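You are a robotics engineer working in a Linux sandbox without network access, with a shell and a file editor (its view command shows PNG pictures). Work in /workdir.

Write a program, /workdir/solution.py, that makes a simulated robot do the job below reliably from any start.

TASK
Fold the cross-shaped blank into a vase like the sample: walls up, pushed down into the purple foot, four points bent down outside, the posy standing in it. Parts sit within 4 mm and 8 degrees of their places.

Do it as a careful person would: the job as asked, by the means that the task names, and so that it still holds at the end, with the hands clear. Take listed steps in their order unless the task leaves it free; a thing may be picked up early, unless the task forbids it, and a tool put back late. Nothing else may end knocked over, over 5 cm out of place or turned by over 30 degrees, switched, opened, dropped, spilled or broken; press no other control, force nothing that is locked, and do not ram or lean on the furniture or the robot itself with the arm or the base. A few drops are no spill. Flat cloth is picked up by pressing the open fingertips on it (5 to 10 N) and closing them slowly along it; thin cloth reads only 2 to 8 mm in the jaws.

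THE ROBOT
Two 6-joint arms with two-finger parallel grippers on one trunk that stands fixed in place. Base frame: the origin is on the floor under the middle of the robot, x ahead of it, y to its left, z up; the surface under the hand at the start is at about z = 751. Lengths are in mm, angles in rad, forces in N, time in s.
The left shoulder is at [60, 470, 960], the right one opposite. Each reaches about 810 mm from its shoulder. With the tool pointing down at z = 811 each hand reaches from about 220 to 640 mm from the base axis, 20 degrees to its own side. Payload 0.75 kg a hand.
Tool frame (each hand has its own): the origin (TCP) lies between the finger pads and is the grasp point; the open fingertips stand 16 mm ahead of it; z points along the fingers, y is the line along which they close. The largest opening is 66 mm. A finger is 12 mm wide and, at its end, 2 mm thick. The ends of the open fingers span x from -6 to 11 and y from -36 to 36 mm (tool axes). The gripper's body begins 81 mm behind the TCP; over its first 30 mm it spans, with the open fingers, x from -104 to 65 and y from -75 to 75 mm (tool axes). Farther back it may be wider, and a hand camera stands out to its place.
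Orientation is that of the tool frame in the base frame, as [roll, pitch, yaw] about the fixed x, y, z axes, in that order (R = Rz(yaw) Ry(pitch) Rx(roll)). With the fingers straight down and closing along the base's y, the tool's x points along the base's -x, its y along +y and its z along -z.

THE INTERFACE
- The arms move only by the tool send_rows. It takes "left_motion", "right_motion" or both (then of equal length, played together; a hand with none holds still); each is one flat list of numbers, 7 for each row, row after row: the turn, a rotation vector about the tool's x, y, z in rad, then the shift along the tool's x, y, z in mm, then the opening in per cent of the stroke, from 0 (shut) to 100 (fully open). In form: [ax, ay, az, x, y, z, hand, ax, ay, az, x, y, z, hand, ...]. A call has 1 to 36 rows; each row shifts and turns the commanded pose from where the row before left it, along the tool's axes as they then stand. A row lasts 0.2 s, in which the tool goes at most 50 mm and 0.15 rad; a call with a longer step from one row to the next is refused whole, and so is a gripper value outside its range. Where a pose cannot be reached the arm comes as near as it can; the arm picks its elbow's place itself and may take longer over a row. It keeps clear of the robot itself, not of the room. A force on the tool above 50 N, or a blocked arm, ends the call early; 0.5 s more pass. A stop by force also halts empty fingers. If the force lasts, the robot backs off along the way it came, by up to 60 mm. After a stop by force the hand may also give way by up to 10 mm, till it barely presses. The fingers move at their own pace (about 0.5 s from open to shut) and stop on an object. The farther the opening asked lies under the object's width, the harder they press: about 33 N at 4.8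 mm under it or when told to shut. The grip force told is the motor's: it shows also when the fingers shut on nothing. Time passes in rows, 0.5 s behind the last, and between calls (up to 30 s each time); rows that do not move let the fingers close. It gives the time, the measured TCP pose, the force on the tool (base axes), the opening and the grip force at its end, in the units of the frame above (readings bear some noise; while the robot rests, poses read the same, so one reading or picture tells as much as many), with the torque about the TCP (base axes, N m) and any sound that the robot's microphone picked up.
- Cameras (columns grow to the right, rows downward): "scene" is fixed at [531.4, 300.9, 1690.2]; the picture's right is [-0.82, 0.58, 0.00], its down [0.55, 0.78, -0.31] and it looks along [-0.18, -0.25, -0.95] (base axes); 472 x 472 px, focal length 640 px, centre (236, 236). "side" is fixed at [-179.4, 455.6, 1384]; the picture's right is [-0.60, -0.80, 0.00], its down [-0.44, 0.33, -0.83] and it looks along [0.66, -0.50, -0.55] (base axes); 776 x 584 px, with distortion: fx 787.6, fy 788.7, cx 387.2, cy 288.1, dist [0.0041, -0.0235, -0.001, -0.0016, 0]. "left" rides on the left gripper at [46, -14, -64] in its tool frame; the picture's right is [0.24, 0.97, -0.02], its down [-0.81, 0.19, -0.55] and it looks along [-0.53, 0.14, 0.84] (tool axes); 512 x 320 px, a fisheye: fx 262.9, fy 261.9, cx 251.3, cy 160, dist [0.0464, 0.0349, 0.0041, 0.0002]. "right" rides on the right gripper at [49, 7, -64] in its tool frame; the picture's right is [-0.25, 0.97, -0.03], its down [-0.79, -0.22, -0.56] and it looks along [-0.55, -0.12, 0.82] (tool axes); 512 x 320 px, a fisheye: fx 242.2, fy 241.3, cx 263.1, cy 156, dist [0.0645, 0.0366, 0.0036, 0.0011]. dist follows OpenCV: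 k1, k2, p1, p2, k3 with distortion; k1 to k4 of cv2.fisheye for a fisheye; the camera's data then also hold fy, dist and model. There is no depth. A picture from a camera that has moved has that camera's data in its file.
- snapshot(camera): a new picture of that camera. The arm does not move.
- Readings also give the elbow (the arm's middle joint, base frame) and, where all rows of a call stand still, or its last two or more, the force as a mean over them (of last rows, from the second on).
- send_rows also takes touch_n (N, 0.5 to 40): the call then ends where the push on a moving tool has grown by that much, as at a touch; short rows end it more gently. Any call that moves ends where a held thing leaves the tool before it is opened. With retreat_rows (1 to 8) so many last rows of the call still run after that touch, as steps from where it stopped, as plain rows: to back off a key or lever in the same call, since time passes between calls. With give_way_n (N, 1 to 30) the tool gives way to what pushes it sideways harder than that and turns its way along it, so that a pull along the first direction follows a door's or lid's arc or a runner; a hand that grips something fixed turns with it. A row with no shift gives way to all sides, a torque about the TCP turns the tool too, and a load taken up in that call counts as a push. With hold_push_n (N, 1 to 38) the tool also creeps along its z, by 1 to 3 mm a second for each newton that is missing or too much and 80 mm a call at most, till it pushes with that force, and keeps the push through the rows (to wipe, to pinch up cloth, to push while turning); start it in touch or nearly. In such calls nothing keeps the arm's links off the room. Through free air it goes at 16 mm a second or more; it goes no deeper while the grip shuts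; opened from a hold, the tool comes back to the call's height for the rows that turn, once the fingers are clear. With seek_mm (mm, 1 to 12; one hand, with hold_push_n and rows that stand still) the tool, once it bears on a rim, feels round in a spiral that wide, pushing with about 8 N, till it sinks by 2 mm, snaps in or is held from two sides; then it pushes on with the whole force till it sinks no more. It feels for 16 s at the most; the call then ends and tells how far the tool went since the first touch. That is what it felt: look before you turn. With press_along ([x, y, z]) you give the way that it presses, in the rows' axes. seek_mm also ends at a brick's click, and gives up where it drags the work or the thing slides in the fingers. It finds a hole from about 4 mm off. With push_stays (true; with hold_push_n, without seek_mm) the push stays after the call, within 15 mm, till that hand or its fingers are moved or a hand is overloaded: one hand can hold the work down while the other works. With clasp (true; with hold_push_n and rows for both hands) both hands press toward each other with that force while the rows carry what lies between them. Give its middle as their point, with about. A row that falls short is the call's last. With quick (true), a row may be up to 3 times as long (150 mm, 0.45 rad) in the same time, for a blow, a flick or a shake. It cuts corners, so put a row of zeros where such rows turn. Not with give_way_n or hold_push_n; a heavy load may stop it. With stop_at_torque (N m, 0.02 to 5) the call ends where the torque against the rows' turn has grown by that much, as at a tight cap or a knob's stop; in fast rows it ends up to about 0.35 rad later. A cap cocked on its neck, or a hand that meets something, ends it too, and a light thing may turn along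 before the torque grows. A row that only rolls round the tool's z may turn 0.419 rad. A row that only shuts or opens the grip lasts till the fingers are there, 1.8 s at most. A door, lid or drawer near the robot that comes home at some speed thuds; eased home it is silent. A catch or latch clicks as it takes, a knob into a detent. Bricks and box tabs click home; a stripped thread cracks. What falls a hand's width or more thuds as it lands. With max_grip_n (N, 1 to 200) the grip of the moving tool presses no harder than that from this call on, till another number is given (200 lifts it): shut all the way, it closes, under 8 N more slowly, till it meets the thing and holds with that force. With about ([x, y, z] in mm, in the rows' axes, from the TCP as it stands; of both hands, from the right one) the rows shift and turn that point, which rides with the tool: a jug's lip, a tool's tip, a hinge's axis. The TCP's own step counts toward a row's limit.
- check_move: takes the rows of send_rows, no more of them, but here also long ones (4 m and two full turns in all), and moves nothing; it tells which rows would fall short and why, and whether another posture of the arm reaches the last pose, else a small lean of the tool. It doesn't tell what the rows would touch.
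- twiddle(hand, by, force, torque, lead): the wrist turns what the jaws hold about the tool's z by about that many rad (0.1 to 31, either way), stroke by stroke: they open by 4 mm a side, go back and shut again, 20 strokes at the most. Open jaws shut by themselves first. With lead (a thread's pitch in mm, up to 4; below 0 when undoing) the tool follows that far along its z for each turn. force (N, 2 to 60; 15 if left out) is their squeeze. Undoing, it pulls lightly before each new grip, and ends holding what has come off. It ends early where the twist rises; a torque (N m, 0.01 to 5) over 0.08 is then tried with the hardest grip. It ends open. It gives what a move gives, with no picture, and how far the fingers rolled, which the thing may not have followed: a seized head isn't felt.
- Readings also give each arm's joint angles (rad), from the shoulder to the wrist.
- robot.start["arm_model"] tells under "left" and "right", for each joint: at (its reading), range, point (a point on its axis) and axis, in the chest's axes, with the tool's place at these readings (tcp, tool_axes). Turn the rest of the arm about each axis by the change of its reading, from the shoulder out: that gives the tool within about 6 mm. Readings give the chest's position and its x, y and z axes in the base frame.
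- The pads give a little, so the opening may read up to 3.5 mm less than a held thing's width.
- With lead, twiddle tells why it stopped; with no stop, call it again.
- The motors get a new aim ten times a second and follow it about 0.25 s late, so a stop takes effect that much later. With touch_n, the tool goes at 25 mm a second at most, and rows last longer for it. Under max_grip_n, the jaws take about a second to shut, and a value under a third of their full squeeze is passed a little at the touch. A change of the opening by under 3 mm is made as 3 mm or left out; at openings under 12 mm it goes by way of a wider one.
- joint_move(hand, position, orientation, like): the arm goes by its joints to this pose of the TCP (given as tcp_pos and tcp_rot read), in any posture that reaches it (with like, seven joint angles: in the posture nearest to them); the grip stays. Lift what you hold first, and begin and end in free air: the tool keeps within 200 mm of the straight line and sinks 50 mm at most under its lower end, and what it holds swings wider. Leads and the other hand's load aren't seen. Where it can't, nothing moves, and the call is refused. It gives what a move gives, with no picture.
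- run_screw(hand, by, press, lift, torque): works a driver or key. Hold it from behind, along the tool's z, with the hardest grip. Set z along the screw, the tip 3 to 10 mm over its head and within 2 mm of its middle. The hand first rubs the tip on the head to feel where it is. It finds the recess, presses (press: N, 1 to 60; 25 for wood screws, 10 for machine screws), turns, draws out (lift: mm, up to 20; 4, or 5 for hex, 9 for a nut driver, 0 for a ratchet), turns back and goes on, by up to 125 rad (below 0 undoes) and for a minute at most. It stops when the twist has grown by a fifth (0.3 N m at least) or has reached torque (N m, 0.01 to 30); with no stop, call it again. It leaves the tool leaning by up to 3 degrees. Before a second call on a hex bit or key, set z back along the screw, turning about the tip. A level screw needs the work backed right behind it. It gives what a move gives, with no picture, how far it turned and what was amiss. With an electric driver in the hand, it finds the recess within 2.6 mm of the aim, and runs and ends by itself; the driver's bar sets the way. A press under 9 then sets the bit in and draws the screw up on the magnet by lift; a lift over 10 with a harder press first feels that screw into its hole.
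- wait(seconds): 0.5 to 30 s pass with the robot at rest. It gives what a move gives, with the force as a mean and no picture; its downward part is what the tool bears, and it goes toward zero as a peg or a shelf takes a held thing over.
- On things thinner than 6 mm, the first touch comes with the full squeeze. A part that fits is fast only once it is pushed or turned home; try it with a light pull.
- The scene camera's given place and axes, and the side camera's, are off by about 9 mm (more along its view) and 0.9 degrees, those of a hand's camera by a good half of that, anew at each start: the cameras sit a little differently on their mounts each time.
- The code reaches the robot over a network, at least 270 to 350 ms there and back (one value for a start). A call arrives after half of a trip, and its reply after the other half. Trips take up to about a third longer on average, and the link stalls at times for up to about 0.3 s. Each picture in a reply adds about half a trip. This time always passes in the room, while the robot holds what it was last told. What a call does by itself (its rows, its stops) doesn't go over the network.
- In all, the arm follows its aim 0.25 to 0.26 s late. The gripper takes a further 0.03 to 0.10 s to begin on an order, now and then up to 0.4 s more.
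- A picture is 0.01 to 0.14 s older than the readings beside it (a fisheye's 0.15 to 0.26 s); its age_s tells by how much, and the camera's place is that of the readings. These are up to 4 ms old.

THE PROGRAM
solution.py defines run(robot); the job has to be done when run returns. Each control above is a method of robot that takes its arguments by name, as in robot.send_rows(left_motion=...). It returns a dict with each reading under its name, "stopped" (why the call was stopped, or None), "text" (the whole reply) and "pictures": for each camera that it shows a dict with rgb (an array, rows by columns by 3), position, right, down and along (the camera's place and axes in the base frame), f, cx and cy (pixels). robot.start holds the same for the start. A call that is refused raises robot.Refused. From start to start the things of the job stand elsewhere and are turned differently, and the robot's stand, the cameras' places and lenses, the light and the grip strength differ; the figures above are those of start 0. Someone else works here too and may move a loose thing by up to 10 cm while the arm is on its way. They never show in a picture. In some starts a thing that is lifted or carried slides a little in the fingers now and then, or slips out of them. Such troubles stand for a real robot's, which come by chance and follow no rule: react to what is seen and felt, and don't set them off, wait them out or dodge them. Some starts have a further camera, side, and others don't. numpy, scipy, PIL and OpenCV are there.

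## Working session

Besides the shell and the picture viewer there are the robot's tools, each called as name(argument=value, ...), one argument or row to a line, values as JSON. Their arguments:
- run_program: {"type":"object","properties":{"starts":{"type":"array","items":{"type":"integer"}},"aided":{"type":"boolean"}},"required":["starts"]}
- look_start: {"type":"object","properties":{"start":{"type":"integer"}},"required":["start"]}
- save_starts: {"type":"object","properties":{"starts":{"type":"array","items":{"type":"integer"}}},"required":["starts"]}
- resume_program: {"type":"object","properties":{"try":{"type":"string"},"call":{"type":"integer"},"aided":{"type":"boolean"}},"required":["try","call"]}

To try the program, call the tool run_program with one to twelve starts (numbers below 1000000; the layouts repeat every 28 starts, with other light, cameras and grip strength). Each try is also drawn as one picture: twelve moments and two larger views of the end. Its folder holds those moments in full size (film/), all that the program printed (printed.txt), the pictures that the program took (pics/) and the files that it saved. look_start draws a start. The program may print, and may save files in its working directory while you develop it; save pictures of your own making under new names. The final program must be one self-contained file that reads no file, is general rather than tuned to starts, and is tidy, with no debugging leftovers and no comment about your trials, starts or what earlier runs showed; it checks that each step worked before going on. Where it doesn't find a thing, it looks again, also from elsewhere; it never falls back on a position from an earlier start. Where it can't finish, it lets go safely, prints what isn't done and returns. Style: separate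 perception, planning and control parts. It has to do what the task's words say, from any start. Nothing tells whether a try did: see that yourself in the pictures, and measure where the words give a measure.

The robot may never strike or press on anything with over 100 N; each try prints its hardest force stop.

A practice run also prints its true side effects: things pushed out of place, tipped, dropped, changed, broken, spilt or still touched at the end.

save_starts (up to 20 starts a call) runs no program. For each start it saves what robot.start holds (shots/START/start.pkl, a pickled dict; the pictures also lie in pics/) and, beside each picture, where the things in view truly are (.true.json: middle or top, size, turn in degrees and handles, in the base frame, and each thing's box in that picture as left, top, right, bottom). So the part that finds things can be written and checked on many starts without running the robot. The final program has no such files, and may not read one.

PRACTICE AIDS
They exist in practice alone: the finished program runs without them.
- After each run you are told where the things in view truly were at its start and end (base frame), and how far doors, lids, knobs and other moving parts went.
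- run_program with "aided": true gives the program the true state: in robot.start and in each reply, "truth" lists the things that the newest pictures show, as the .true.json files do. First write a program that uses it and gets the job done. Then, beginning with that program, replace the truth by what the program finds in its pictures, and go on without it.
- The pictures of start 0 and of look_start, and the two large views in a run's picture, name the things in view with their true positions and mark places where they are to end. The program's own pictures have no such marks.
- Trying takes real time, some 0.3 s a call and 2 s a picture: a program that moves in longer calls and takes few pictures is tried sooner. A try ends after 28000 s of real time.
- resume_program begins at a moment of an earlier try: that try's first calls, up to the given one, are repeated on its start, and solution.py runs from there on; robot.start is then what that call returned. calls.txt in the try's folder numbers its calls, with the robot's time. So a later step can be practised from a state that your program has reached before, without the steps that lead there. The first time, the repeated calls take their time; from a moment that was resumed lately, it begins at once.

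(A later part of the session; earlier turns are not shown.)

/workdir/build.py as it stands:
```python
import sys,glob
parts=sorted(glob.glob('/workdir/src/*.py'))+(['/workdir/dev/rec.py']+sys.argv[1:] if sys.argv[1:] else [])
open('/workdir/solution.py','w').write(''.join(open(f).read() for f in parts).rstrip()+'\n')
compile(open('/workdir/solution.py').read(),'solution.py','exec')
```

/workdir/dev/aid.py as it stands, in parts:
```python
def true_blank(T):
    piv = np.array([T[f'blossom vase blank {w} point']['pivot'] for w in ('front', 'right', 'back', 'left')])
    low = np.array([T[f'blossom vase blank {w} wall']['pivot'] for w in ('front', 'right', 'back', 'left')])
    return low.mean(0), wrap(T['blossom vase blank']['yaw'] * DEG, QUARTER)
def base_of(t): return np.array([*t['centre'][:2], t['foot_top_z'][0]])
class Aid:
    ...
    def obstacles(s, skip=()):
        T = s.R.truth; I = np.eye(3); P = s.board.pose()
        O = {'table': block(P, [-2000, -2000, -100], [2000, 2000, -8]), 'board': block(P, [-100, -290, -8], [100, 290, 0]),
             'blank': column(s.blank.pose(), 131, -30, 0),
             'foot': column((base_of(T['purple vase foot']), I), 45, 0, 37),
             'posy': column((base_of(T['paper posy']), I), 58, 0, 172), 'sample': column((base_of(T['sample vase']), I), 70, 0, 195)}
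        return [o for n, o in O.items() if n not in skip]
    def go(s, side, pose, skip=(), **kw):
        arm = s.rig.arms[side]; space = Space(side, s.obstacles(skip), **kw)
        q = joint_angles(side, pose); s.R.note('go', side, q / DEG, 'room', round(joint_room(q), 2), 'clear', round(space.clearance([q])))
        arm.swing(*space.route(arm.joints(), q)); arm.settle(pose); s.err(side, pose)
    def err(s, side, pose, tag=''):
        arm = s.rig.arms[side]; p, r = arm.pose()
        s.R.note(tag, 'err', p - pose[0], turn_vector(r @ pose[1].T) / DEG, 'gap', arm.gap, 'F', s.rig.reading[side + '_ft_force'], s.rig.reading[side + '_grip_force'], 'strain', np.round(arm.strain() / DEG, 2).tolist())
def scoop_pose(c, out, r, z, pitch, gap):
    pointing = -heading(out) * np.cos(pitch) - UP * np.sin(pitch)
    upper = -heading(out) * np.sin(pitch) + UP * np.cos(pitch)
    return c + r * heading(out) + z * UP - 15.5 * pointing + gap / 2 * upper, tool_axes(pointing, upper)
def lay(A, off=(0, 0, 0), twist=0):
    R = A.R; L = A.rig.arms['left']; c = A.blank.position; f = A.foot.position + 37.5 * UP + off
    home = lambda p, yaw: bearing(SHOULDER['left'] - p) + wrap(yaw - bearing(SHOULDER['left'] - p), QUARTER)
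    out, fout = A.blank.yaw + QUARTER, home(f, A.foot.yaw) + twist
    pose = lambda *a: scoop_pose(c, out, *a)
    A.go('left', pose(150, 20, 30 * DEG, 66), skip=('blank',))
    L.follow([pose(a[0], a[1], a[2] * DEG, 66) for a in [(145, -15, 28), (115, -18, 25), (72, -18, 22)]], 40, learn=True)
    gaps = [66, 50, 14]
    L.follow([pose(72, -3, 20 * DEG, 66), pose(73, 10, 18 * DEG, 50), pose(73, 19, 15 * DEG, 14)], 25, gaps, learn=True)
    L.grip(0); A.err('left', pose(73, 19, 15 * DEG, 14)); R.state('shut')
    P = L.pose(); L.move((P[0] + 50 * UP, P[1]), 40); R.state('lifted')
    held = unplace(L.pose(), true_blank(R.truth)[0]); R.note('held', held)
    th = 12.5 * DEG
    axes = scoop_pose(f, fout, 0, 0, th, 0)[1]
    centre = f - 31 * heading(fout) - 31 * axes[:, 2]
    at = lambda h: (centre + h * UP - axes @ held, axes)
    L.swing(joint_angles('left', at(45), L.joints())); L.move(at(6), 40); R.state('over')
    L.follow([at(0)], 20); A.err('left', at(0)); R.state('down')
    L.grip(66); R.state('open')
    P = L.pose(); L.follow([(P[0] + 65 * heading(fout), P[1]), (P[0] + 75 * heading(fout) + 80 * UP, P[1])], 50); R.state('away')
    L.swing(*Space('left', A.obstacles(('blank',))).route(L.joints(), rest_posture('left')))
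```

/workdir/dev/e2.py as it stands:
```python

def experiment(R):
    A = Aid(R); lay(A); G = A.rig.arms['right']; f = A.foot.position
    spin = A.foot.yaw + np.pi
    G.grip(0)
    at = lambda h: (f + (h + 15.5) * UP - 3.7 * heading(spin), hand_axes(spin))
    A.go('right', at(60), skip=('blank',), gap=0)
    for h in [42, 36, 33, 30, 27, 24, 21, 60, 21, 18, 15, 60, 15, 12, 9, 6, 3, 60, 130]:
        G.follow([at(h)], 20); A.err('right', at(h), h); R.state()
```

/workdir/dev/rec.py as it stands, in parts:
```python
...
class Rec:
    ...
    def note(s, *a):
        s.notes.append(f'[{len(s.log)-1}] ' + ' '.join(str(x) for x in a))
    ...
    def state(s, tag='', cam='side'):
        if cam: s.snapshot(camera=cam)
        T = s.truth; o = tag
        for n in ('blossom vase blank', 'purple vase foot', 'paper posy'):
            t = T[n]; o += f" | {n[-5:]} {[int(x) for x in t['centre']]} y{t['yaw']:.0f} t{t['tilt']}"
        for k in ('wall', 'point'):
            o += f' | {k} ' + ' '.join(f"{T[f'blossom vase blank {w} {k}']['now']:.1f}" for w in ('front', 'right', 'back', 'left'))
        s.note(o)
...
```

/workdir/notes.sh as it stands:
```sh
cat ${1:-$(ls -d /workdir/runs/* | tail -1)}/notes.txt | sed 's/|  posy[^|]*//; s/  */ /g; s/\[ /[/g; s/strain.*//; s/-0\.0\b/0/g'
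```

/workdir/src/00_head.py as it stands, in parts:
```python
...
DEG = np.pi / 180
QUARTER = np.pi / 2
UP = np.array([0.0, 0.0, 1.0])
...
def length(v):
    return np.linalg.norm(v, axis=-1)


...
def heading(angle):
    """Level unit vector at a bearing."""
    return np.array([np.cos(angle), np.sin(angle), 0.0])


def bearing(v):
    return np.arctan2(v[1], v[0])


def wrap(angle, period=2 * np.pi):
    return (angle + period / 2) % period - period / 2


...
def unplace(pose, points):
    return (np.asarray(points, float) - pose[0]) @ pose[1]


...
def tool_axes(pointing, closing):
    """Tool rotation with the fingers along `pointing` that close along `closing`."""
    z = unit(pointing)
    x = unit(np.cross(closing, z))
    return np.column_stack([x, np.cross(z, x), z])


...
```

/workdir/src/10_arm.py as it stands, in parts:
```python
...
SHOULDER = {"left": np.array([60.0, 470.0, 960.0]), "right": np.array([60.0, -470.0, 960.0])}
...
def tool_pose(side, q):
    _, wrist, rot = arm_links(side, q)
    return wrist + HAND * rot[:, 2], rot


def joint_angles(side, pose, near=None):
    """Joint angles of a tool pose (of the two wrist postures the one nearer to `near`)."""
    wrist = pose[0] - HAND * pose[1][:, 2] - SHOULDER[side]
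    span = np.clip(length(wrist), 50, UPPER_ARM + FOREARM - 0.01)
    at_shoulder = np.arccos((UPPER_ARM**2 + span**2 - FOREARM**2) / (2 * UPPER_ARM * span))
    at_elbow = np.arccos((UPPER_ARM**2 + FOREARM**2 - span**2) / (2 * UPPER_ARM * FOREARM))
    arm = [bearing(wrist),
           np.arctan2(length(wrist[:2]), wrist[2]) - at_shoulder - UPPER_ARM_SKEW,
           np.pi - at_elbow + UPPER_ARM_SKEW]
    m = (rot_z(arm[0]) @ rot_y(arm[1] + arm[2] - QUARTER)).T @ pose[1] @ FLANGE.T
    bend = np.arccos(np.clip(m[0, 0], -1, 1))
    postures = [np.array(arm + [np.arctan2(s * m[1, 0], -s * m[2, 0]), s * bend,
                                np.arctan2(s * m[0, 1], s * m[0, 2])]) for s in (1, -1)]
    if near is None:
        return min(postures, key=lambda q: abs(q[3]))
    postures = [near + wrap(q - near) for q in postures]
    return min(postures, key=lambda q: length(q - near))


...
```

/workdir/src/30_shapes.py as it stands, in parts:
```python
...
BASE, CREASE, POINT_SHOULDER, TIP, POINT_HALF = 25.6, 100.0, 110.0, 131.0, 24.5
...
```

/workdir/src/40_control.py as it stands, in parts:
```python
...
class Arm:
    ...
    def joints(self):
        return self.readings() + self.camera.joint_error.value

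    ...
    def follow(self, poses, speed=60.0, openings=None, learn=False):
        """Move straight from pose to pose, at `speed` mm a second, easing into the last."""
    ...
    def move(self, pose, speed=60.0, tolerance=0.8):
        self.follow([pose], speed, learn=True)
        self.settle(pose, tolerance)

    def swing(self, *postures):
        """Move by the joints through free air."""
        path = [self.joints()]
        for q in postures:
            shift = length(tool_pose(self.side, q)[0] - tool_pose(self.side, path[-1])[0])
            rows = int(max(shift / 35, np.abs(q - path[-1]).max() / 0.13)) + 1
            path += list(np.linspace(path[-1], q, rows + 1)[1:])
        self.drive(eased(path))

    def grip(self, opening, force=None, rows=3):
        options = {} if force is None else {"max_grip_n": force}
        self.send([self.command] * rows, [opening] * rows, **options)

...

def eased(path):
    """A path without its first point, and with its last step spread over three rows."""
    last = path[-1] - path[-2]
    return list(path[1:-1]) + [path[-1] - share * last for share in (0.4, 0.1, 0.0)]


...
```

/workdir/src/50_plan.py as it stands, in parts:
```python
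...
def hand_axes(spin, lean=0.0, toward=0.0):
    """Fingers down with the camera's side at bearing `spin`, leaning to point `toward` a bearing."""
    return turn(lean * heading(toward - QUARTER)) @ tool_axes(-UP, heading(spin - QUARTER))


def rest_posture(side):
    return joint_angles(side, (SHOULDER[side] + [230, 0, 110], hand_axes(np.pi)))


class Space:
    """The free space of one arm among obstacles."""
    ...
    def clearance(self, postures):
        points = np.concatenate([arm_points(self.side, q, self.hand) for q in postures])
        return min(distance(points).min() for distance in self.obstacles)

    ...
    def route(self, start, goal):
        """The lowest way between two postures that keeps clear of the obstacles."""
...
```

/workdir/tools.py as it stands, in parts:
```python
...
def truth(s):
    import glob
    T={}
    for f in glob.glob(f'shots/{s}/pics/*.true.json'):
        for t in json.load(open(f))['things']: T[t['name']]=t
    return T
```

```bash
cd /workdir && sh notes.sh
```

```text
[31] [355.5 -62.8 759.7 -0.1 0. 0. ] [366.6 89.4 790.6 -0.4 0. 0. ] [408.7 -130.5 760. 0.6 0. 0. ]
[31] go left [-11.1 36.7 99.8 -61.6 75.3 -134.3] room 0.54 clear 49
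[37] err [-0.5 -0.1 -0.4] [0. 0.1 -0.1] gap 66.0 F [-9.0, 1.1, 3.2] 0.1 
[40] err [1. -1. 2.1] [-0.3 -0.2 -0.2] gap 0.0 F [-6.2, 0.0, 4.4] 32.9 
[41] shut | blank [365, 85, 798] y-111 t16 | foot [408, -130, 778] y-58 t0 | wall 0.0 -0.7 -0.5 -0.6 | point 0.0 0 0 0.0
[45] lifted | blank [364, 86, 848] y-112 t16 | foot [408, -130, 778] y-58 t0 | wall 0.0 -0.7 -0.5 -0.6 | point 0.0 0 0 0
[45] held [-0.8 -0.4 93. ]
[46] Traceback (most recent call last):
 File "solution.py", line 1049, in run
 try: experiment(REC)
 ~~~~~~~~~~^^^^^
 File "solution.py", line 1127, in experiment
 A = Aid(R); lay(A); G = A.rig.arms['right']; f = A.foot.position
 ~~~^^^
 File "solution.py", line 1120, in lay
 L.swing(joint_angles('left', at(45), L.joints())); L.move(at(6), 40); R.state('over')
 ~~~~~~~^^^^^^^^^^^^^^^^^^^^^^^^^^^^^^^^^^^^^^^^^^
 File "solution.py", line 829, in swing
 self.drive(eased(path))
 ~~~~~~~~~~^^^^^^^^^^^^^
 File "solution.py", line 787, in drive
 self.send(commands, [self.opening] + openings)
 ~~~~~~~~~^^^^^^^^^^^^^^^^^^^^^^^^^^^^^^^^^^^^^
 File "solution.py", line 768, in send
 raise Setback(f"the {self.side} arm stopped: {reply['stopped'] or 'out of reach'}")
<run_path>.Setback: the left arm stopped: out of reach
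```

```bash
cd /workdir && cat > last.py <<'EOF'
from lib import *
d=pickle.load(open((sys.argv[1] if sys.argv[1:] else sorted(glob.glob('runs/*'))[-1])+'/log.pkl','rb'))
prev=None
for i,(n,k,r) in enumerate(d):
    if 'out of reach' in r.get('text','') or r.get('stopped'):
        side='left' if 'left_motion' in k else 'right'
        print(i,n,[l for l in r['text'].split('\n') if 'reach' in l or 'stop' in l],'from',np.array(prev[side+'_joint angles'])/DEG,'to',np.array(r[side+'_joint angles'])/DEG)
    if 'time' in r: prev=r
EOF
python last.py
```

```text
46 send_rows ['left hand out of reach, approached as far as the arm can: row 15 (row 15: joint 4 at its end (1 is at the shoulder); short by 6.0 mm and 0.035 rad)'] from [ 15.3   39.08   0.   101.13  79.13  82.22 127.88] to [ 55.    38.39   0.   105.48 175.1   44.81  90.7 ]
```

```bash
cd /workdir && python - <<'EOF'
s=open('src/10_arm.py').read()
s=s.replace('''def joint_angles(side, pose, near=None):
    """Joint angles of a tool pose (of the two wrist postures the one nearer to `near`)."""
''','''def both_postures(side, pose):
    """Joint angles of a tool pose, with the wrist bent one way and the other."""
''')
s=s.replace('''    postures = [np.array(arm + [np.arctan2(s * m[1, 0], -s * m[2, 0]), s * bend,
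                                np.arctan2(s * m[0, 1], s * m[0, 2])]) for s in (1, -1)]
    if near is None:
        return min(postures, key=lambda q: abs(q[3]))
''','''    return [np.array(arm + [np.arctan2(s * m[1, 0], -s * m[2, 0]), s * bend,
                            np.arctan2(s * m[0, 1], s * m[0, 2])]) for s in (1, -1)]


def joint_angles(side, pose, near=None):
    """Joint angles of a tool pose (of the two wrist postures the one nearer to `near`)."""
    postures = both_postures(side, pose)
    if near is None:
        return min(postures, key=lambda q: abs(q[3]))
''')
open('src/10_arm.py','w').write(s)
s=open('src/40_control.py').read()
s=s.replace('''        for q in postures:
            shift = length(tool_pose(self.side, q)[0] - tool_pose(self.side, path[-1])[0])
            rows = int(max(shift / 35, np.abs(q - path[-1]).max() / 0.13)) + 1
            path += list(np.linspace(path[-1], q, rows + 1)[1:])
''','''        for goal in postures:
            for q in [*wrist_crossing(path[-1], goal), goal]:
                shift = length(tool_pose(self.side, q)[0] - tool_pose(self.side, path[-1])[0])
                rows = int(max(shift / 35, np.abs(q - path[-1]).max() / 0.13) / pace) + 1
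                path += list(np.linspace(path[-1], q, rows + 1)[1:])
''').replace("def swing(self, *postures):","def swing(self, *postures, pace=1.0):")
s=s.replace('''def eased(path):''','''def wrist_crossing(a, b):
    """Waypoints that keep the rolling joints still while the wrist passes through straight."""
    if a[4] * b[4] >= 0:
        return []
    straight, band = a[4] / (a[4] - b[4]), 0.2 / abs(a[4] - b[4])
    ends = [a + np.clip(straight + side * band, 0, 1) * (b - a) for side in (-1, 1)]
    for q in ends:
        q[3::2] = (a + straight * (b - a))[3::2]
    return ends


def eased(path):''')
open('src/40_control.py','w').write(s)
s=open('dev/aid.py').read()
s=s.replace("def go(s, side, pose, skip=(), **kw)","def go(s, side, pose, skip=(), flip=0, **kw)").replace("q = joint_angles(side, pose); s.R","q = both_postures(side, pose)[flip]; s.R").replace("66), skip=('blank',))","66), skip=('blank',), flip=1)")
open('dev/aid.py','w').write(s)
EOF
python build.py dev/aid.py dev/e2.py
```

```text
(no output)
```

run_program(
  starts=[7],
  aided=true,
)

```text
start 7: the program ran to its end; ended at 236 s after 107 calls; force stops 0; side effects: none; picture: runs/012_start7/film.png
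truly, at the start (base frame, mm): purple vase foot middle [408.0, -130.0, 778.0], turned -58.0 degrees; blossom vase blank middle [366.0, 89.0, 790.0], turned -112.0 degrees; paper posy middle [280.0, -266.0, 846.0], turned -86.0 degrees; sample vase middle [387.0, -311.0, 857.0], turned -95.0 degrees; blossom vase blank right point middle [325.0, -14.0, 790.0], turned to -0.0 degrees (shut -122.0, open 0.0); blossom vase blank right wall middle [343.0, 30.0, 790.0], turned to -0.2 degrees (shut 90.0, open 0.0); blossom vase blank front wall middle [308.0, 112.0, 790.0], turned to -0.1 degrees (shut 90.0, open 0.0); blossom vase blank front point middle [263.0, 130.0, 790.0], turned to -0.0 degrees (shut -122.0, open 0.0); blossom vase blank back wall middle [425.0, 66.0, 790.0], turned to -0.1 degrees (shut 90.0, open 0.0); blossom vase blank left wall middle [389.0, 148.0, 790.0], turned to -0.2 degrees (shut 90.0, open 0.0); folding board middle [355.0, -63.0, 771.0], turned -95.0 degrees; blossom vase blank back point middle [469.0, 48.0, 790.0], turned to -0.0 degrees (shut -122.0, open 0.0); blossom vase blank left point middle [407.0, 192.0, 790.0], turned to -0.0 degrees (shut -122.0, open 0.0); bone folder middle [573.0, -401.0, 755.0], turned -50.0 degrees; wooden plaque middle [476.0, -545.0, 754.0], turned -130.0 degrees; eraser middle [605.0, -571.0, 758.0], turned -40.0 degrees
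truly, at the end (base frame, mm): purple vase foot middle [424.0, -114.0, 778.0], turned -57.0 degrees; blossom vase blank middle [431.0, -107.0, 797.0], turned -61.0 degrees; paper posy middle [280.0, -266.0, 846.0], turned -86.0 degrees; blossom vase blank front point middle [361.0, -146.0, 863.0], turned to 0.0 degrees (shut -122.0, open 0.0); blossom vase blank front wall middle [388.0, -131.0, 826.0], turned to 51.0 degrees (shut 90.0, open 0.0); blossom vase blank right point middle [468.0, -176.0, 865.0], turned to -0.0 degrees (shut -122.0, open 0.0); blossom vase blank right wall middle [454.0, -150.0, 827.0], turned to 52.4 degrees (shut 90.0, open 0.0); blossom vase blank left wall middle [401.0, -53.0, 808.0], turned to 16.5 degrees (shut 90.0, open 0.0); blossom vase blank back wall middle [486.0, -77.0, 798.0], turned to 0.5 degrees (shut 90.0, open 0.0); blossom vase blank left point middle [379.0, -13.0, 821.0], turned to -1.8 degrees (shut -122.0, open 0.0); blossom vase blank back point middle [528.0, -54.0, 799.0], turned to 0.0 degrees (shut -122.0, open 0.0); folding board middle [356.0, -62.0, 771.0], turned -95.0 degrees; sample vase middle [387.0, -311.0, 857.0], turned -95.0 degrees; lilac blossom paper middle [625.0, -157.0, 753.0], its own corners [[670.0, -87.0, 752.0], [652.0, -236.0, 752.0], [652.0, -236.0, 752.0], [670.0, -87.0, 752.0]], 51% lying open; cotton swab middle [648.0, -18.0, 789.0], turned -100.0 degrees; cotton swab middle [651.0, -18.0, 789.0], turned 18.0 degrees
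truly, parts that move: blossom vase blank right point turns from -122 (shut) to 0 (open) degrees: -0 at the start, -0 to -0 on the way, -0 at the end; blossom vase blank right wall turns from 90 (shut) to 0 (open) degrees: -0.2 at the start, -0.9 to 93.6 on the way, 52.4 at the end; blossom vase blank front wall turns from 90 (shut) to 0 (open) degrees: -0.1 at the start, -0.1 to 90.5 on the way, 51 at the end; blossom vase blank front point turns from -122 (shut) to 0 (open) degrees: -0 at the start, -0 to -0 on the way, 0 at the end; blossom vase blank back wall turns from 90 (shut) to 0 (open) degrees: -0.1 at the start, -0.7 to 7.9 on the way, 0.5 at the end; blossom vase blank left wall turns from 90 (shut) to 0 (open) degrees: -0.2 at the start, -1 to 36.3 on the way, 16.5 at the end; blossom vase blank back point turns from -122 (shut) to 0 (open) degrees: -0 at the start, -0 to -0 on the way, 0 at the end; blossom vase blank left point turns from -122 (shut) to 0 (open) degrees: -0 at the start, -14.1 to -0 on the way, -1.8 at the end
```

```bash
cd /workdir && sh notes.sh; python last.py
```

```text
[31] [355.5 -62.8 759.7 -0.1 0. 0. ] [366.6 89.4 790.6 -0.4 -0. 0. ] [408.7 -130.5 759.9 0.6 0. 0. ]
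[31] go left [-11.1 36.8 99.8 118.4 -75.4 45.7] room 0.43 clear 49
[37] err [-0.1 0.1 0.3] [-0.3 -0.3 -0.2] gap 66.0 F [-5.2, 0.1, 4.2] 0.1 
[40] err [0.5 -1.2 1.7] [-0.4 -0.1 -0.2] gap 0.0 F [-6.9, 0.6, 3.6] 32.6 
[41] shut | blank [365, 85, 797] y-112 t15 | foot [408, -130, 778] y-58 t0 | wall 0.0 -0.7 -0.5 0.2 | point 0.0 0 0 0.0
[46] lifted | blank [365, 85, 848] y-112 t16 | foot [408, -130, 778] y-58 t0 | wall 0.0 -0.7 -0.5 -0.8 | point 0.0 0 0 0
[46] held [-1.2 -1.8 93.3]
[54] over | blank [409, -131, 810] y-58 t14 | foot [408, -130, 778] y-58 t0 | wall 0.0 -0.7 -0.5 -1.0 | point 0.0 0 0 0
[55] err [0.9 0. 1.9] [0. -0. 0.] gap 0.0 F [-4.4, 5.7, 5.2] 33.1 
[56] down | blank [411, -132, 808] y-58 t13 | foot [408, -130, 778] y-58 t0 | wall 0.0 -0.7 -0.5 -1.0 | point 0.0 0 0 0
[58] open | blank [410, -130, 798] y-58 t1 | foot [408, -130, 778] y-58 t0 | wall 0 -0.9 -0.7 -0.5 | point 0.0 0 0 0
[60] away | blank [408, -127, 797] y-59 t0 | foot [408, -130, 778] y-58 t0 | wall 0 -0.9 -0.7 -0.1 | point 0.0 0 0 0.0
[63] go right [44.1 35.4 81.3 0. 63.3 12.4] room 0.56 clear 23
[69] err [-1.3 -1. -0.3] [-0.2 0.3 0.4] gap 0.0 F [4.0, 4.3, -4.0] 23.6 
[70] 42 err [0.5 -0.3 -0.2] [-0. -0.3 0.1] gap 0.0 F [1.8, -0.2, 3.6] 23.5 
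[71] | blank [408, -127, 797] y-59 t0 | foot [408, -130, 778] y-58 t0 | wall 0 -0.9 -0.7 -0.1 | point 0.0 0 0 0.0
[72] 36 err [0.5 -0.1 2.1] [-0.1 -0.2 -0.1] gap 0.0 F [-2.6, -2.9, 5.1] 23.2 
[73] | blank [408, -127, 797] y-59 t0 | foot [409, -130, 778] y-58 t0 | wall 1.4 1.2 1.2 0.7 | point 0.0 0 0 0.0
[74] 33 err [1.8 1.3 5.1] [0.3 -0.6 -0. ] gap 0.0 F [-1.6, -1.9, 8.9] 23.3 
[75] | blank [410, -125, 797] y-59 t0 | foot [410, -129, 778] y-58 t0 | wall 4.1 3.7 4.9 2.7 | point 0.0 0 0 0.0
[76] 30 err [2.3 1.7 7.7] [0.4 -0.8 -0. ] gap 0.0 F [-1.4, -0.4, 11.0] 23.9 
[77] | blank [410, -125, 797] y-59 t1 | foot [410, -129, 778] y-58 t0 | wall 7.0 6.4 6.4 3.7 | point 0.0 0 0 0.0
[78] 27 err [3.4 2.8 10.4] [0.7 -1.1 -0. ] gap 0.0 F [1.6, 2.8, 15.7] 23.4 
[79] | blank [412, -124, 796] y-59 t2 | foot [411, -128, 778] y-58 t0 | wall 12.2 11.4 7.9 4.7 | point 0.0 0 0 0.0
[80] 24 err [4.4 3.8 13.5] [0.9 -1.2 -0.1] gap 0.0 F [-5.8, -3.9, 16.5] 23.0 
[81] | blank [412, -123, 797] y-59 t2 | foot [411, -128, 778] y-58 t0 | wall 12.2 11.7 4.3 4.8 | point 0.0 0 0 0.0
[82] 21 err [5.3 4.3 16.2] [1.3 -1.3 -0.2] gap 0.0 F [-3.3, -2.4, 18.8] 22.8 
[83] | blank [414, -122, 796] y-59 t3 | foot [412, -128, 778] y-58 t0 | wall 14.0 14.2 3.9 5.8 | point 0.0 0 0 0
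[84] 60 err [1.8 2.5 3.8] [0.3 -0.5 0.1] gap 0.0 F [-1.0, -2.4, -3.2] 23.8 
[85] | blank [414, -122, 797] y-59 t0 | foot [412, -128, 778] y-58 t0 | wall 0.4 0.2 1.0 0.5 | point 0.0 0 0 0
[86] 21 err [5. 4.7 15.8] [1.1 -1.3 0.1] gap 0.0 F [0.7, -0.2, 20.5] 23.6 
[87] | blank [419, -117, 797] y-59 t4 | foot [417, -123, 778] y-58 t0 | wall 19.2 20.6 0.9 5.5 | point 0.0 0 0 0
[88] 18 err [7. 6.4 18.6] [1.5 -1.8 -0. ] gap 0.0 F [-3.4, -2.1, 21.7] 23.1 
[89] | blank [421, -115, 797] y-59 t7 | foot [418, -121, 778] y-58 t0 | wall 31.0 34.5 0.9 5.5 | point 0.0 0 0 0
[90] 15 err [7.4 6.2 17.7] [1.5 -1.8 -0.1] gap 0.0 F [1.0, 1.5, 20.4] 23.0 
[91] | blank [422, -116, 796] y-51 t41 | foot [418, -121, 778] y-58 t0 | wall 90.5 93.2 1.1 12.2 | point 0.0 0 0.0 0.0
[92] 60 err [4.2 1.5 3.4] [0.4 -0.6 -0.1] gap 0.0 F [5.5, 3.1, -4.1] 23.4 
[93] | blank [422, -115, 797] y-59 t0 | foot [419, -121, 778] y-58 t0 | wall 48.1 49.0 0.8 1.1 | point 0.0 0 0.0 0.0
[94] 15 err [5. 4.7 13.7] [1.2 -1.3 0. ] gap 0.0 F [-0.2, -0.4, 17.1] 23.5 
[95] | blank [424, -114, 796] y-50 t41 | foot [421, -119, 778] y-57 t0 | wall 90.5 93.2 0.7 10.2 | point 0.0 0 0.0 0.0
[96] 12 err [6. 5.4 16.3] [1.5 -1.7 0.1] gap 0.0 F [-5.2, -5.7, 18.4] 23.3 
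[97] | blank [425, -113, 796] y-50 t41 | foot [421, -118, 778] y-57 t0 | wall 90.5 93.2 0.7 18.1 | point 0.0 0 0.0 0.0
[98] 9 err [7.1 6.2 18.9] [1.6 -2.1 0.1] gap 0.0 F [-0.8, -3.3, 20.3] 23.4 
[99] | blank [426, -112, 795] y-51 t41 | foot [422, -117, 778] y-57 t0 | wall 90.5 93.2 0.7 31.4 | point 0.0 0 0.0 -4.1
[100] 6 err [8.5 6.7 21.7] [1.9 -2. -0.3] gap 0.0 F [-4.7, -2.3, 22.1] 23.6 
[101] | blank [428, -112, 795] y-52 t40 | foot [423, -116, 778] y-57 t0 | wall 90.5 93.3 0.7 33.7 | point 0.0 0 0.0 -7.6
[102] 3 err [10.2 7.5 24.3] [2.1 -2.3 -0.1] gap 0.0 F [-1.1, -3.0, 25.3] 23.3 
[103] | blank [429, -111, 795] y-53 t39 | foot [424, -115, 778] y-57 t0 | wall 90.5 93.6 0.7 36.3 | point 0.0 0 0.0 -14.1
[104] 60 err [1.6 1.4 3.3] [0.5 -0.6 -0. ] gap 0.0 F [-0.1, 0.1, -4.5] 23.5 
[105] | blank [431, -107, 797] y-61 t0 | foot [424, -114, 778] y-57 t0 | wall 51.0 52.4 0.5 16.5 | point 0.0 0 0.0 -1.8
[106] 130 err [0.9 1.9 1.4] [0.3 -0.5 0.1] gap 0.0 F [1.6, 0.7, -4.5] 23.3 
[107] | blank [431, -107, 797] y-61 t0 | foot [424, -114, 778] y-57 t0 | wall 51.0 52.4 0.5 16.5 | point 0.0 0 0.0 -1.8
```

```bash
cd /workdir && cat >> dev/aid.py <<'EOF'
def fold_all(A, tops=(100, 100, 100, 100), waits=(0, 0, 0, 0), verbose=False):
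    R = A.R; L = A.rig.arms['left']; c0 = A.blank.position
    say = R.state if verbose else (lambda t: None)
    for k, (top, wait) in enumerate(zip(tops, waits)):
        c, yaw = true_blank(R.truth); c[2] = c0[2]
        out = 80 * DEG + wrap(yaw - 80 * DEG, QUARTER)
        pose = lambda *a: scoop_pose(c, out, *a)
        first = pose(150, 20, 30 * DEG, 66)
        L.swing(*Space('left', A.obstacles(('blank',))).route(L.joints(), both_postures('left', first)[0])); L.grip(66, rows=1)
        L.follow([pose(a[0], a[1], a[2] * DEG, 66) for a in [(145, -15, 28), (115, -18, 25), (70, -18, 22)]], 50, learn=True)
        L.follow([pose(70, -3, 20 * DEG, 66), pose(70, 10, 18 * DEG, 50), pose(70, 18, 15 * DEG, 14)], 25, [66, 50, 14])
        L.grip(0); R.state('shut') if verbose else R.snapshot(camera='side')
        held = unplace(L.pose(), true_blank(R.truth)[0]) - [0, 0, BASE]; held[1] = 0
        if verbose: R.note('held', held)
        def at(c, out, pitch, rise):
            axes = scoop_pose(c, out, 0, 0, pitch * DEG, 0)[1]
            return c + BASE * heading(out) + rise * UP - axes @ held, axes
        L.follow([at(c0, out, p, max(0, (40 - p) * .4)) for p in np.linspace(20, top, 9)], 80); say(f'top {top}')
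        if verbose: A.err('left', at(c0, out, top, 0))
        if wait: R.wait(seconds=wait)
        if k == 3:
            L.follow([at(c0, out, p, 1) for p in np.linspace(top, 48, 6)], 80); break
        L.follow([at(c0, o, p, 2) for o, p in zip(np.linspace(out, 160 * DEG, 10), np.linspace(top - 10, 44, 10))], 100, learn=True); say('down')
        L.grip(30); say('open')
        P = L.pose(); back = P[0] - 75 * P[1][:, 2]
        L.follow([(back, P[1])], 60); R.state('away')
    L.follow([at(c0, out, 48, 60)], 60); R.state('lifted')
    f = base_of(R.truth['purple vase foot']) + 32 * UP
    fout = bearing(SHOULDER['left'] - f); fout += wrap(R.truth['purple vase foot']['yaw'] * DEG - fout, QUARTER)
    L.swing(joint_angles('left', at(f, fout, 48, 50), L.joints())); L.move(at(f, fout, 48, 10)); say('over')
    L.follow([at(f, fout, 48, -1)], 20); say('down'); L.grip(30); say('open')
    P = L.pose(); L.follow([(P[0] - 75 * P[1][:, 2], P[1])], 60); R.state('placed')
    L.swing(*Space('left', A.obstacles(('blank',))).route(L.joints(), rest_posture('left')))
EOF
cat > dev/e4.py <<'EOF'

def experiment(R):
    A = Aid(R); fold_all(A, (100, 100, 110, 118), (0, 15, 0, 0), True)
    G = A.rig.arms['right']; f = base_of(R.truth['purple vase foot'])
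    spin = A.foot.yaw + np.pi
    G.grip(0)
    at = lambda h: (f + (h + 15.5) * UP - 3.7 * heading(spin), hand_axes(spin))
    A.go('right', at(150), skip=('blank',), gap=0); G.move(at(45))
    for h in [30, 25, 20, 15, 10, 60, 10, 5, 0, -5, 130]:
        G.follow([at(h)], 30); A.err('right', at(h), h); R.state()
EOF
python build.py dev/aid.py dev/e4.py; sed -i 's/s\/strain.\*\/\/;/s\/strain.*\/\/; s\/| point 0.0 0 0 0.0\/\/; s\/,\/\/g;/' notes.sh
```

```text
(no output)
```

run_program(
  starts=[7],
  aided=true,
)

```text
start 7: the program ran to its end; ended at 112 s after 37 calls; force stops 0; side effects: vase blank left is still touched; picture: runs/013_start7/film.png
truly, at the start (base frame, mm): purple vase foot middle [408.0, -130.0, 778.0], turned -58.0 degrees; blossom vase blank middle [366.0, 89.0, 790.0], turned -112.0 degrees; paper posy middle [280.0, -266.0, 846.0], turned -86.0 degrees; sample vase middle [387.0, -311.0, 857.0], turned -95.0 degrees; blossom vase blank right point middle [325.0, -14.0, 790.0], turned to -0.0 degrees (shut -122.0, open 0.0); blossom vase blank right wall middle [343.0, 30.0, 790.0], turned to -0.2 degrees (shut 90.0, open 0.0); blossom vase blank front wall middle [308.0, 112.0, 790.0], turned to -0.1 degrees (shut 90.0, open 0.0); blossom vase blank front point middle [263.0, 130.0, 790.0], turned to -0.0 degrees (shut -122.0, open 0.0); blossom vase blank back wall middle [425.0, 66.0, 790.0], turned to -0.1 degrees (shut 90.0, open 0.0); blossom vase blank left wall middle [389.0, 148.0, 790.0], turned to -0.2 degrees (shut 90.0, open 0.0); folding board middle [355.0, -63.0, 771.0], turned -95.0 degrees; blossom vase blank back point middle [469.0, 48.0, 790.0], turned to -0.0 degrees (shut -122.0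, open 0.0); blossom vase blank left point middle [407.0, 192.0, 790.0], turned to -0.0 degrees (shut -122.0, open 0.0); bone folder middle [573.0, -401.0, 755.0], turned -50.0 degrees; wooden plaque middle [476.0, -545.0, 754.0], turned -130.0 degrees; eraser middle [605.0, -571.0, 758.0], turned -40.0 degrees
truly, at the end (base frame, mm): purple vase foot middle [408.0, -130.0, 778.0], turned -58.0 degrees; blossom vase blank middle [365.0, 86.0, 798.0], turned -112.0 degrees; paper posy middle [280.0, -266.0, 846.0], turned -86.0 degrees; blossom vase blank left wall middle [388.0, 142.0, 814.0], turned to -0.5 degrees (shut 90.0, open 0.0); blossom vase blank left point middle [406.0, 185.0, 825.0], turned to 0.0 degrees (shut -122.0, open 0.0); blossom vase blank front wall middle [307.0, 110.0, 797.0], turned to 0.1 degrees (shut 90.0, open 0.0); blossom vase blank back wall middle [424.0, 62.0, 798.0], turned to -0.5 degrees (shut 90.0, open 0.0); blossom vase blank front point middle [263.0, 128.0, 797.0], turned to 0.0 degrees (shut -122.0, open 0.0); blossom vase blank back point middle [468.0, 43.0, 798.0], turned to -0.0 degrees (shut -122.0, open 0.0); blossom vase blank right wall middle [342.0, 29.0, 781.0], turned to -0.7 degrees (shut 90.0, open 0.0); crumpled green paper ball middle [568.0, 113.0, 764.0], turned -112.0 degrees; blossom vase blank right point middle [324.0, -13.0, 768.0], turned to -0.0 degrees (shut -122.0, open 0.0); folding board middle [355.0, -63.0, 771.0], turned -95.0 degrees; red origami paper middle [625.0, 307.0, 752.0], its own corners [[553.0, 385.0, 752.0], [546.0, 235.0, 755.0], [696.0, 228.0, 752.0], [703.0, 378.0, 755.0]], 100% lying open; cotton swab middle [651.0, -11.0, 789.0], turned 13.0 degrees; cotton swab middle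 [648.0, -18.0, 789.0], turned -100.0 degrees
truly, parts that move: blossom vase blank right point turns from -122 (shut) to 0 (open) degrees: -0 at the start, -0 to -0 on the way, -0 at the end; blossom vase blank right wall turns from 90 (shut) to 0 (open) degrees: -0.2 at the start, -0.7 to -0.2 on the way, -0.7 at the end; blossom vase blank front wall turns from 90 (shut) to 0 (open) degrees: -0.1 at the start, -0.1 to 0.1 on the way, 0.1 at the end; blossom vase blank front point turns from -122 (shut) to 0 (open) degrees: -0 at the start, -0 to -0 on the way, 0 at the end; blossom vase blank back wall turns from 90 (shut) to 0 (open) degrees: -0.1 at the start, -0.5 to -0.1 on the way, -0.5 at the end; blossom vase blank left wall turns from 90 (shut) to 0 (open) degrees: -0.2 at the start, -0.5 to -0.1 on the way, -0.5 at the end; blossom vase blank back point turns from -122 (shut) to 0 (open) degrees: -0 at the start, -0 to -0 on the way, -0 at the end; blossom vase blank left point turns from -122 (shut) to 0 (open) degrees: -0 at the start, -0 to -0 on the way, 0 at the end
, line 1177, in experiment
    A = Aid(R); fold_all(A, (100, 100, 110, 118), (0, 15, 0, 0), True)
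                ~~~~~~~~^^^^^^^^^^^^^^^^^^^^^^^^^^^^^^^^^^^^^^^^^^^^^^
  File "solution.py", line 1159, in fold_all
    L.follow([at(c0, out, p, max(0, (40 - p) * .4)) for p in np.linspace(20, top, 9)], 80); say(f'top {top}')
    ~~~~~~~~^^^^^^^^^^^^^^^^^^^^^^^^^^^^^^^^^^^^^^^^^^^^^^^^^^^^^^^^^^^^^^^^^^^^^^^^^^^^^^
  File "solution.py", line 812, in follow
    raise Setback(f"the way of the {self.side} arm leads out of its reach")
<run_path>.Setback: the way of the left arm leads out of its reach
```

```bash
cd /workdir && sh notes.sh | sed 's/| foot .408 -130 778. y-58 t0//'; python last.py
```

```text
[31] [355.5 -62.7 759.7 -0.1 0. 0. ] [366.6 89.4 790.6 -0.4 -0. 0. ] [408.7 -130.5 760. 0.6 0. 0. ]
[37] shut | blank [365 86 798] y-112 t15  | wall 0.1 -0.7 -0.5 -0.5 | point 0.0 0 0 0.0
[37] held [-0.7 0. 61.7]
[37] Traceback (most recent call last):
 File "solution.py" line 1066 in run
 try: experiment(REC)
 ~~~~~~~~~~^^^^^
 File "solution.py" line 1177 in experiment
 A = Aid(R); fold_all(A (100 100 110 118) (0 15 0 0) True)
 ~~~~~~~~^^^^^^^^^^^^^^^^^^^^^^^^^^^^^^^^^^^^^^^^^^^^^^
 File "solution.py" line 1159 in fold_all
 L.follow([at(c0 out p max(0 (40 - p) * .4)) for p in np.linspace(20 top 9)] 80); say(f'top {top}')
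 ~~~~~~~~^^^^^^^^^^^^^^^^^^^^^^^^^^^^^^^^^^^^^^^^^^^^^^^^^^^^^^^^^^^^^^^^^^^^^^^^^^^^^^
 File "solution.py" line 812 in follow
 raise Setback(f"the way of the {self.side} arm leads out of its reach")
<run_path>.Setback: the way of the left arm leads out of its reach
```

```bash
cd /workdir && cat > k1.py <<'EOF'
from lib import *
def wall_axes(out,pitch,roll):
    return tool_axes(-heading(out)*np.cos(pitch)-UP*np.sin(pitch), roll*(-heading(out)*np.sin(pitch)+UP*np.cos(pitch)))
def scoop(c,out,r,z,pitch,gap,roll):
    ax=wall_axes(out,pitch*DEG,roll); return c+r*heading(out)+z*UP-15.5*ax[:,2]+gap/2*roll*ax[:,1],ax
def at(c,out,pitch,roll,d=62):
    ax=wall_axes(out,pitch*DEG,roll); return c+BASE*heading(out)-d*ax[:,2],ax
S=Space('left',[])
for c in [(366,89),(348,3),(534,181),(341,290),(331,143),(419,126)]:
    c=np.array([*c,785.])
    for roll in (1,-1):
        for br in (0,1):
            row=''
            for out in np.arange(30,190,10)*DEG:
                ch='.'
                for top,sym in ((50,'a'),(100,'B'),(110,'C'),(120,'D')):
                    poses=[scoop(c,out,150,20,30,66,roll),scoop(c,out,145,-15,28,66,roll),scoop(c,out,70,18,15,14,roll)]+[at(c,out,p,roll) for p in np.linspace(20,top,9)]
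                    P=S.postures(poses,both_postures('left',poses[0])[br])
                    if P and S.clearance(P)>0: ch=sym
                row+=ch
            rel=''
            for out in np.arange(-30,230,10)*DEG:
                poses=[at(c,out,44,roll),at(c,out,44,roll,137)]
                P=S.postures(poses,both_postures('left',poses[0])[br]); rel+='x' if P and S.clearance(P)>0 else '.'
            print(c[:2],roll,br,row,rel)
EOF
python k1.py
```

```text
[366.  89.] 1 0 ..aaaaaaa....... ......xxxxxxxxxx.xxx...xxx
[366.  89.] 1 1 ..aaaaaaa....... .......xxxxxxxxx.xxx...xxx
[366.  89.] -1 0 ..DDDDDDD....... ......xxxxxxxxxx.xxx...xxx
[366.  89.] -1 1 ..aaaaaaa....... .......xxxxxxxxx.xxx...xxx
[348.   3.] 1 0 ..aaaa.......... .......xxxxxxxx.xx........
[348.   3.] 1 1 ..aaaaaa........ .......xxxxxxxx.xx........
[348.   3.] -1 0 ..DCCCBBB....... .......xxxxxxxx.xx........
[348.   3.] -1 1 ..aaaa.......... .......xxxxxxxx.xx........
[534. 181.] 1 0 .....aaaa.....BB ..........xxxxxxxx.xxxxxxx
[534. 181.] 1 1 .....aaaaaa..... ..........xxxxxxxx.xxxxxxx
[534. 181.] -1 0 .....CCBBBB..... ..........xxxxxxxx.xxxxxxx
[534. 181.] -1 1 .....aaaa.....aa ..........xxxxxxxx.xxxxxxx
[341. 290.] 1 0 Baaaaaaa........ ....xxxxxxxxxxxxx........x
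[341. 290.] 1 1 ...aaaaa........ .......xxxxxxxxxx........x
[341. 290.] -1 0 DDDDDDDDD....... ....xxxxxxxxxxxxx........x
[341. 290.] -1 1 ...aaaaaa....... .......xxxxxxxxxx........x
[331. 143.] 1 0 aaaaaaaa........ .....xxxxxxxxxxx..........
[331. 143.] 1 1 ..aaaaaa........ .......xxxxxxxxx..........
[331. 143.] -1 0 DDDDDDDDD....... .....xxxxxxxxxxx..........
[331. 143.] -1 1 ..aaaaaaa....... .......xxxxxxxxx..........
[419. 126.] 1 0 ..aaaaaaaa...... .......xxxxxxxxxx.xxxxxxxx
[419. 126.] 1 1 ...aaaaaaa...... ........xxxxxxxxx.xxxxxxxx
[419. 126.] -1 0 ..DDDDDDDD...... .......xxxxxxxxxx.xxxxxxxx
[419. 126.] -1 1 ...aaaaaaa...... ........xxxxxxxxx.xxxxxxxx
```

```bash
cd /workdir && sed -i 's/gap \/ 2 \* upper, tool_axes(pointing, upper)/gap \/ 2 * upper, tool_axes(pointing, -upper)/; s/np.linspace(out, 160 \* DEG, 10)/np.linspace(out, 152 * DEG, 10)/' dev/aid.py && python build.py dev/aid.py dev/e4.py
```

```text
(no output)
```

run_program(
  starts=[7],
  aided=true,
)

```text
start 7: the program ran to its end; ended at 115 s after 39 calls; force stops 0; side effects: vase blank left is still touched; picture: runs/014_start7/film.png
truly, at the start (base frame, mm): purple vase foot middle [408.0, -130.0, 778.0], turned -58.0 degrees; blossom vase blank middle [366.0, 89.0, 790.0], turned -112.0 degrees; paper posy middle [280.0, -266.0, 846.0], turned -86.0 degrees; sample vase middle [387.0, -311.0, 857.0], turned -95.0 degrees; blossom vase blank right point middle [325.0, -14.0, 790.0], turned to -0.0 degrees (shut -122.0, open 0.0); blossom vase blank right wall middle [343.0, 30.0, 790.0], turned to -0.2 degrees (shut 90.0, open 0.0); blossom vase blank front wall middle [308.0, 112.0, 790.0], turned to -0.1 degrees (shut 90.0, open 0.0); blossom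 vase blank front point middle [263.0, 130.0, 790.0], turned to -0.0 degrees (shut -122.0, open 0.0); blossom vase blank back wall middle [425.0, 66.0, 790.0], turned to -0.1 degrees (shut 90.0, open 0.0); blossom vase blank left wall middle [389.0, 148.0, 790.0], turned to -0.2 degrees (shut 90.0, open 0.0); folding board middle [355.0, -63.0, 771.0], turned -95.0 degrees; blossom vase blank back point middle [469.0, 48.0, 790.0], turned to -0.0 degrees (shut -122.0, open 0.0); blossom vase blank left point middle [407.0, 192.0, 790.0], turned to -0.0 degrees (shut -122.0, open 0.0); bone folder middle [573.0, -401.0, 755.0], turned -50.0 degrees; wooden plaque middle [476.0, -545.0, 754.0], turned -130.0 degrees; eraser middle [605.0, -571.0, 758.0], turned -40.0 degrees
truly, at the end (base frame, mm): purple vase foot middle [408.0, -130.0, 778.0], turned -58.0 degrees; blossom vase blank middle [370.0, 87.0, 792.0], turned -111.0 degrees; paper posy middle [280.0, -266.0, 846.0], turned -86.0 degrees; blossom vase blank left point middle [374.0, 98.0, 878.0], turned to -0.0 degrees (shut -122.0, open 0.0); blossom vase blank left wall middle [377.0, 106.0, 830.0], turned to 96.1 degrees (shut 90.0, open 0.0); blossom vase blank front wall middle [311.0, 110.0, 792.0], turned to -0.0 degrees (shut 90.0, open 0.0); blossom vase blank back wall middle [429.0, 64.0, 792.0], turned to -0.5 degrees (shut 90.0, open 0.0); blossom vase blank right wall middle [347.0, 29.0, 788.0], turned to -0.4 degrees (shut 90.0, open 0.0); blossom vase blank front point middle [266.0, 128.0, 792.0], turned to 0.0 degrees (shut -122.0, open 0.0); blossom vase blank back point middle [473.0, 47.0, 791.0], turned to -0.0 degrees (shut -122.0, open 0.0); blossom vase blank right point middle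 [330.0, -16.0, 785.0], turned to -0.0 degrees (shut -122.0, open 0.0); folding board middle [355.0, -63.0, 771.0], turned -95.0 degrees; crumpled green paper ball middle [568.0, 113.0, 764.0], turned -112.0 degrees; cotton swab middle [648.0, -18.0, 789.0], turned -100.0 degrees; cotton swab middle [651.0, -11.0, 789.0], turned 13.0 degrees; red paper vase middle [659.0, -17.0, 773.0], turned -42.0 degrees
truly, parts that move: blossom vase blank right point turns from -122 (shut) to 0 (open) degrees: -0 at the start, -0 to -0 on the way, -0 at the end; blossom vase blank right wall turns from 90 (shut) to 0 (open) degrees: -0.2 at the start, -0.6 to -0.2 on the way, -0.4 at the end; blossom vase blank front wall turns from 90 (shut) to 0 (open) degrees: -0.1 at the start, -0.1 to -0 on the way, -0 at the end; blossom vase blank front point turns from -122 (shut) to 0 (open) degrees: -0 at the start, -0 to -0 on the way, 0 at the end; blossom vase blank back wall turns from 90 (shut) to 0 (open) degrees: -0.1 at the start, -0.5 to -0.1 on the way, -0.5 at the end; blossom vase blank left wall turns from 90 (shut) to 0 (open) degrees: -0.2 at the start, -0.5 to 96.1 on the way, 96.1 at the end; blossom vase blank back point turns from -122 (shut) to 0 (open) degrees: -0 at the start, -0 to -0 on the way, -0 at the end; blossom vase blank left point turns from -122 (shut) to 0 (open) degrees: -0 at the start, -0 to -0 on the way, -0 at the end
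 118), (0, 15, 0, 0), True)
                ~~~~~~~~^^^^^^^^^^^^^^^^^^^^^^^^^^^^^^^^^^^^^^^^^^^^^^
  File "solution.py", line 1164, in fold_all
    L.follow([at(c0, o, p, 2) for o, p in zip(np.linspace(out, 152 * DEG, 10), np.linspace(top - 10, 44, 10))], 100, learn=True); say('down')
    ~~~~~~~~^^^^^^^^^^^^^^^^^^^^^^^^^^^^^^^^^^^^^^^^^^^^^^^^^^^^^^^^^^^^^^^^^^^^^^^^^^^^^^^^^^^^^^^^^^^^^^^^^^^^^^^^^^^^^^^^^^^^
  File "solution.py", line 812, in follow
    raise Setback(f"the way of the {self.side} arm leads out of its reach")
<run_path>.Setback: the way of the left arm leads out of its reach
```

```bash
cd /workdir && sh notes.sh | sed 's/| foot .408 -130 778. y-58 t0//'; python last.py
```

```text
[31] [355.5 -62.7 759.7 -0.1 0. 0. ] [366.6 89.4 790.6 -0.4 -0. 0. ] [408.7 -130.5 760. 0.6 0. 0. ]
[37] shut | blank [366 86 798] y-112 t15  | wall 0 -0.6 -0.5 -0.5 | point 0.0 0 0 0.0
[37] held [0.8 0. 61.8]
[39] top 100 | blank [370 87 792] y-111 t3  | wall 0 -0.4 -0.5 96.1 | point 0.0 0 0 0
[39] err [3.5 -0.1 2.6] [-0.6 -0.3 0.3] gap 0.0 F [-6.9 9.2 0.9] 33.1 
[39] Traceback (most recent call last):
 File "solution.py" line 1066 in run
 try: experiment(REC)
 ~~~~~~~~~~^^^^^
 File "solution.py" line 1177 in experiment
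 A = Aid(R); fold_all(A (100 100 110 118) (0 15 0 0) True)
 ~~~~~~~~^^^^^^^^^^^^^^^^^^^^^^^^^^^^^^^^^^^^^^^^^^^^^^
 File "solution.py" line 1164 in fold_all
 L.follow([at(c0 o p 2) for o p in zip(np.linspace(out 152 * DEG 10) np.linspace(top - 10 44 10))] 100 learn=True); say('down')
 ~~~~~~~~^^^^^^^^^^^^^^^^^^^^^^^^^^^^^^^^^^^^^^^^^^^^^^^^^^^^^^^^^^^^^^^^^^^^^^^^^^^^^^^^^^^^^^^^^^^^^^^^^^^^^^^^^^^^^^^^^^^^
 File "solution.py" line 812 in follow
 raise Setback(f"the way of the {self.side} arm leads out of its reach")
<run_path>.Setback: the way of the left arm leads out of its reach
```

```bash
cd /workdir && python - <<'EOF'
exec(open('k1.py').read().split('S=Space')[0])
c=np.array([366,89,790.])
for roll in (-1,1):
  for out in (60,90,120,150):
    print(roll,out,*[(joint_angles('left',at(c,out*DEG,p,roll))/DEG).astype(int) for p in (100,70,44)])
EOF
```

```text
-1 60 [-53  35  78   9  70 -27] [-37  30  90 -23  58   4] [-25  36  93 -51  66  33]
-1 90 [-52  36  75   6  75 -54] [-40  21 105 -22  41 -25] [-28  22 120 -78  40  36]
-1 120 [-51  37  74   1  77 -82] [-48  17 112  -7  30 -72] [ -44   14  136   35  -19 -112]
-1 150 [ -50   37   74   -3   77 -109] [ -57   18  110   16   33 -129] [-66  17 131 -71 -26 -47]
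1 60 [-53  35  78   9  70 152] [ -37   30   90  -23   58 -175] [ -25   36   93  -51   66 -146]
1 90 [-52  36  75   6  75 125] [-40  21 105 -22  41 154] [ -28   22  120  -78   40 -143]
1 120 [-51  37  74   1  77  97] [-48  17 112  -7  30 107] [-44  14 136  35 -19  67]
1 150 [-50  37  74  -3  77  70] [-57  18 110  16  33  50] [-66  17 131 -71 -26 132]
```

```bash
cd /workdir && sed -i 's/np.linspace(top - 10, 44, 10)/np.linspace(top - 10, 68, 10)/; s/L.grip(30); say(.open.)$/L.grip(60); say("open")/' dev/aid.py && python build.py dev/aid.py dev/e4.py
```

```text
(no output)
```

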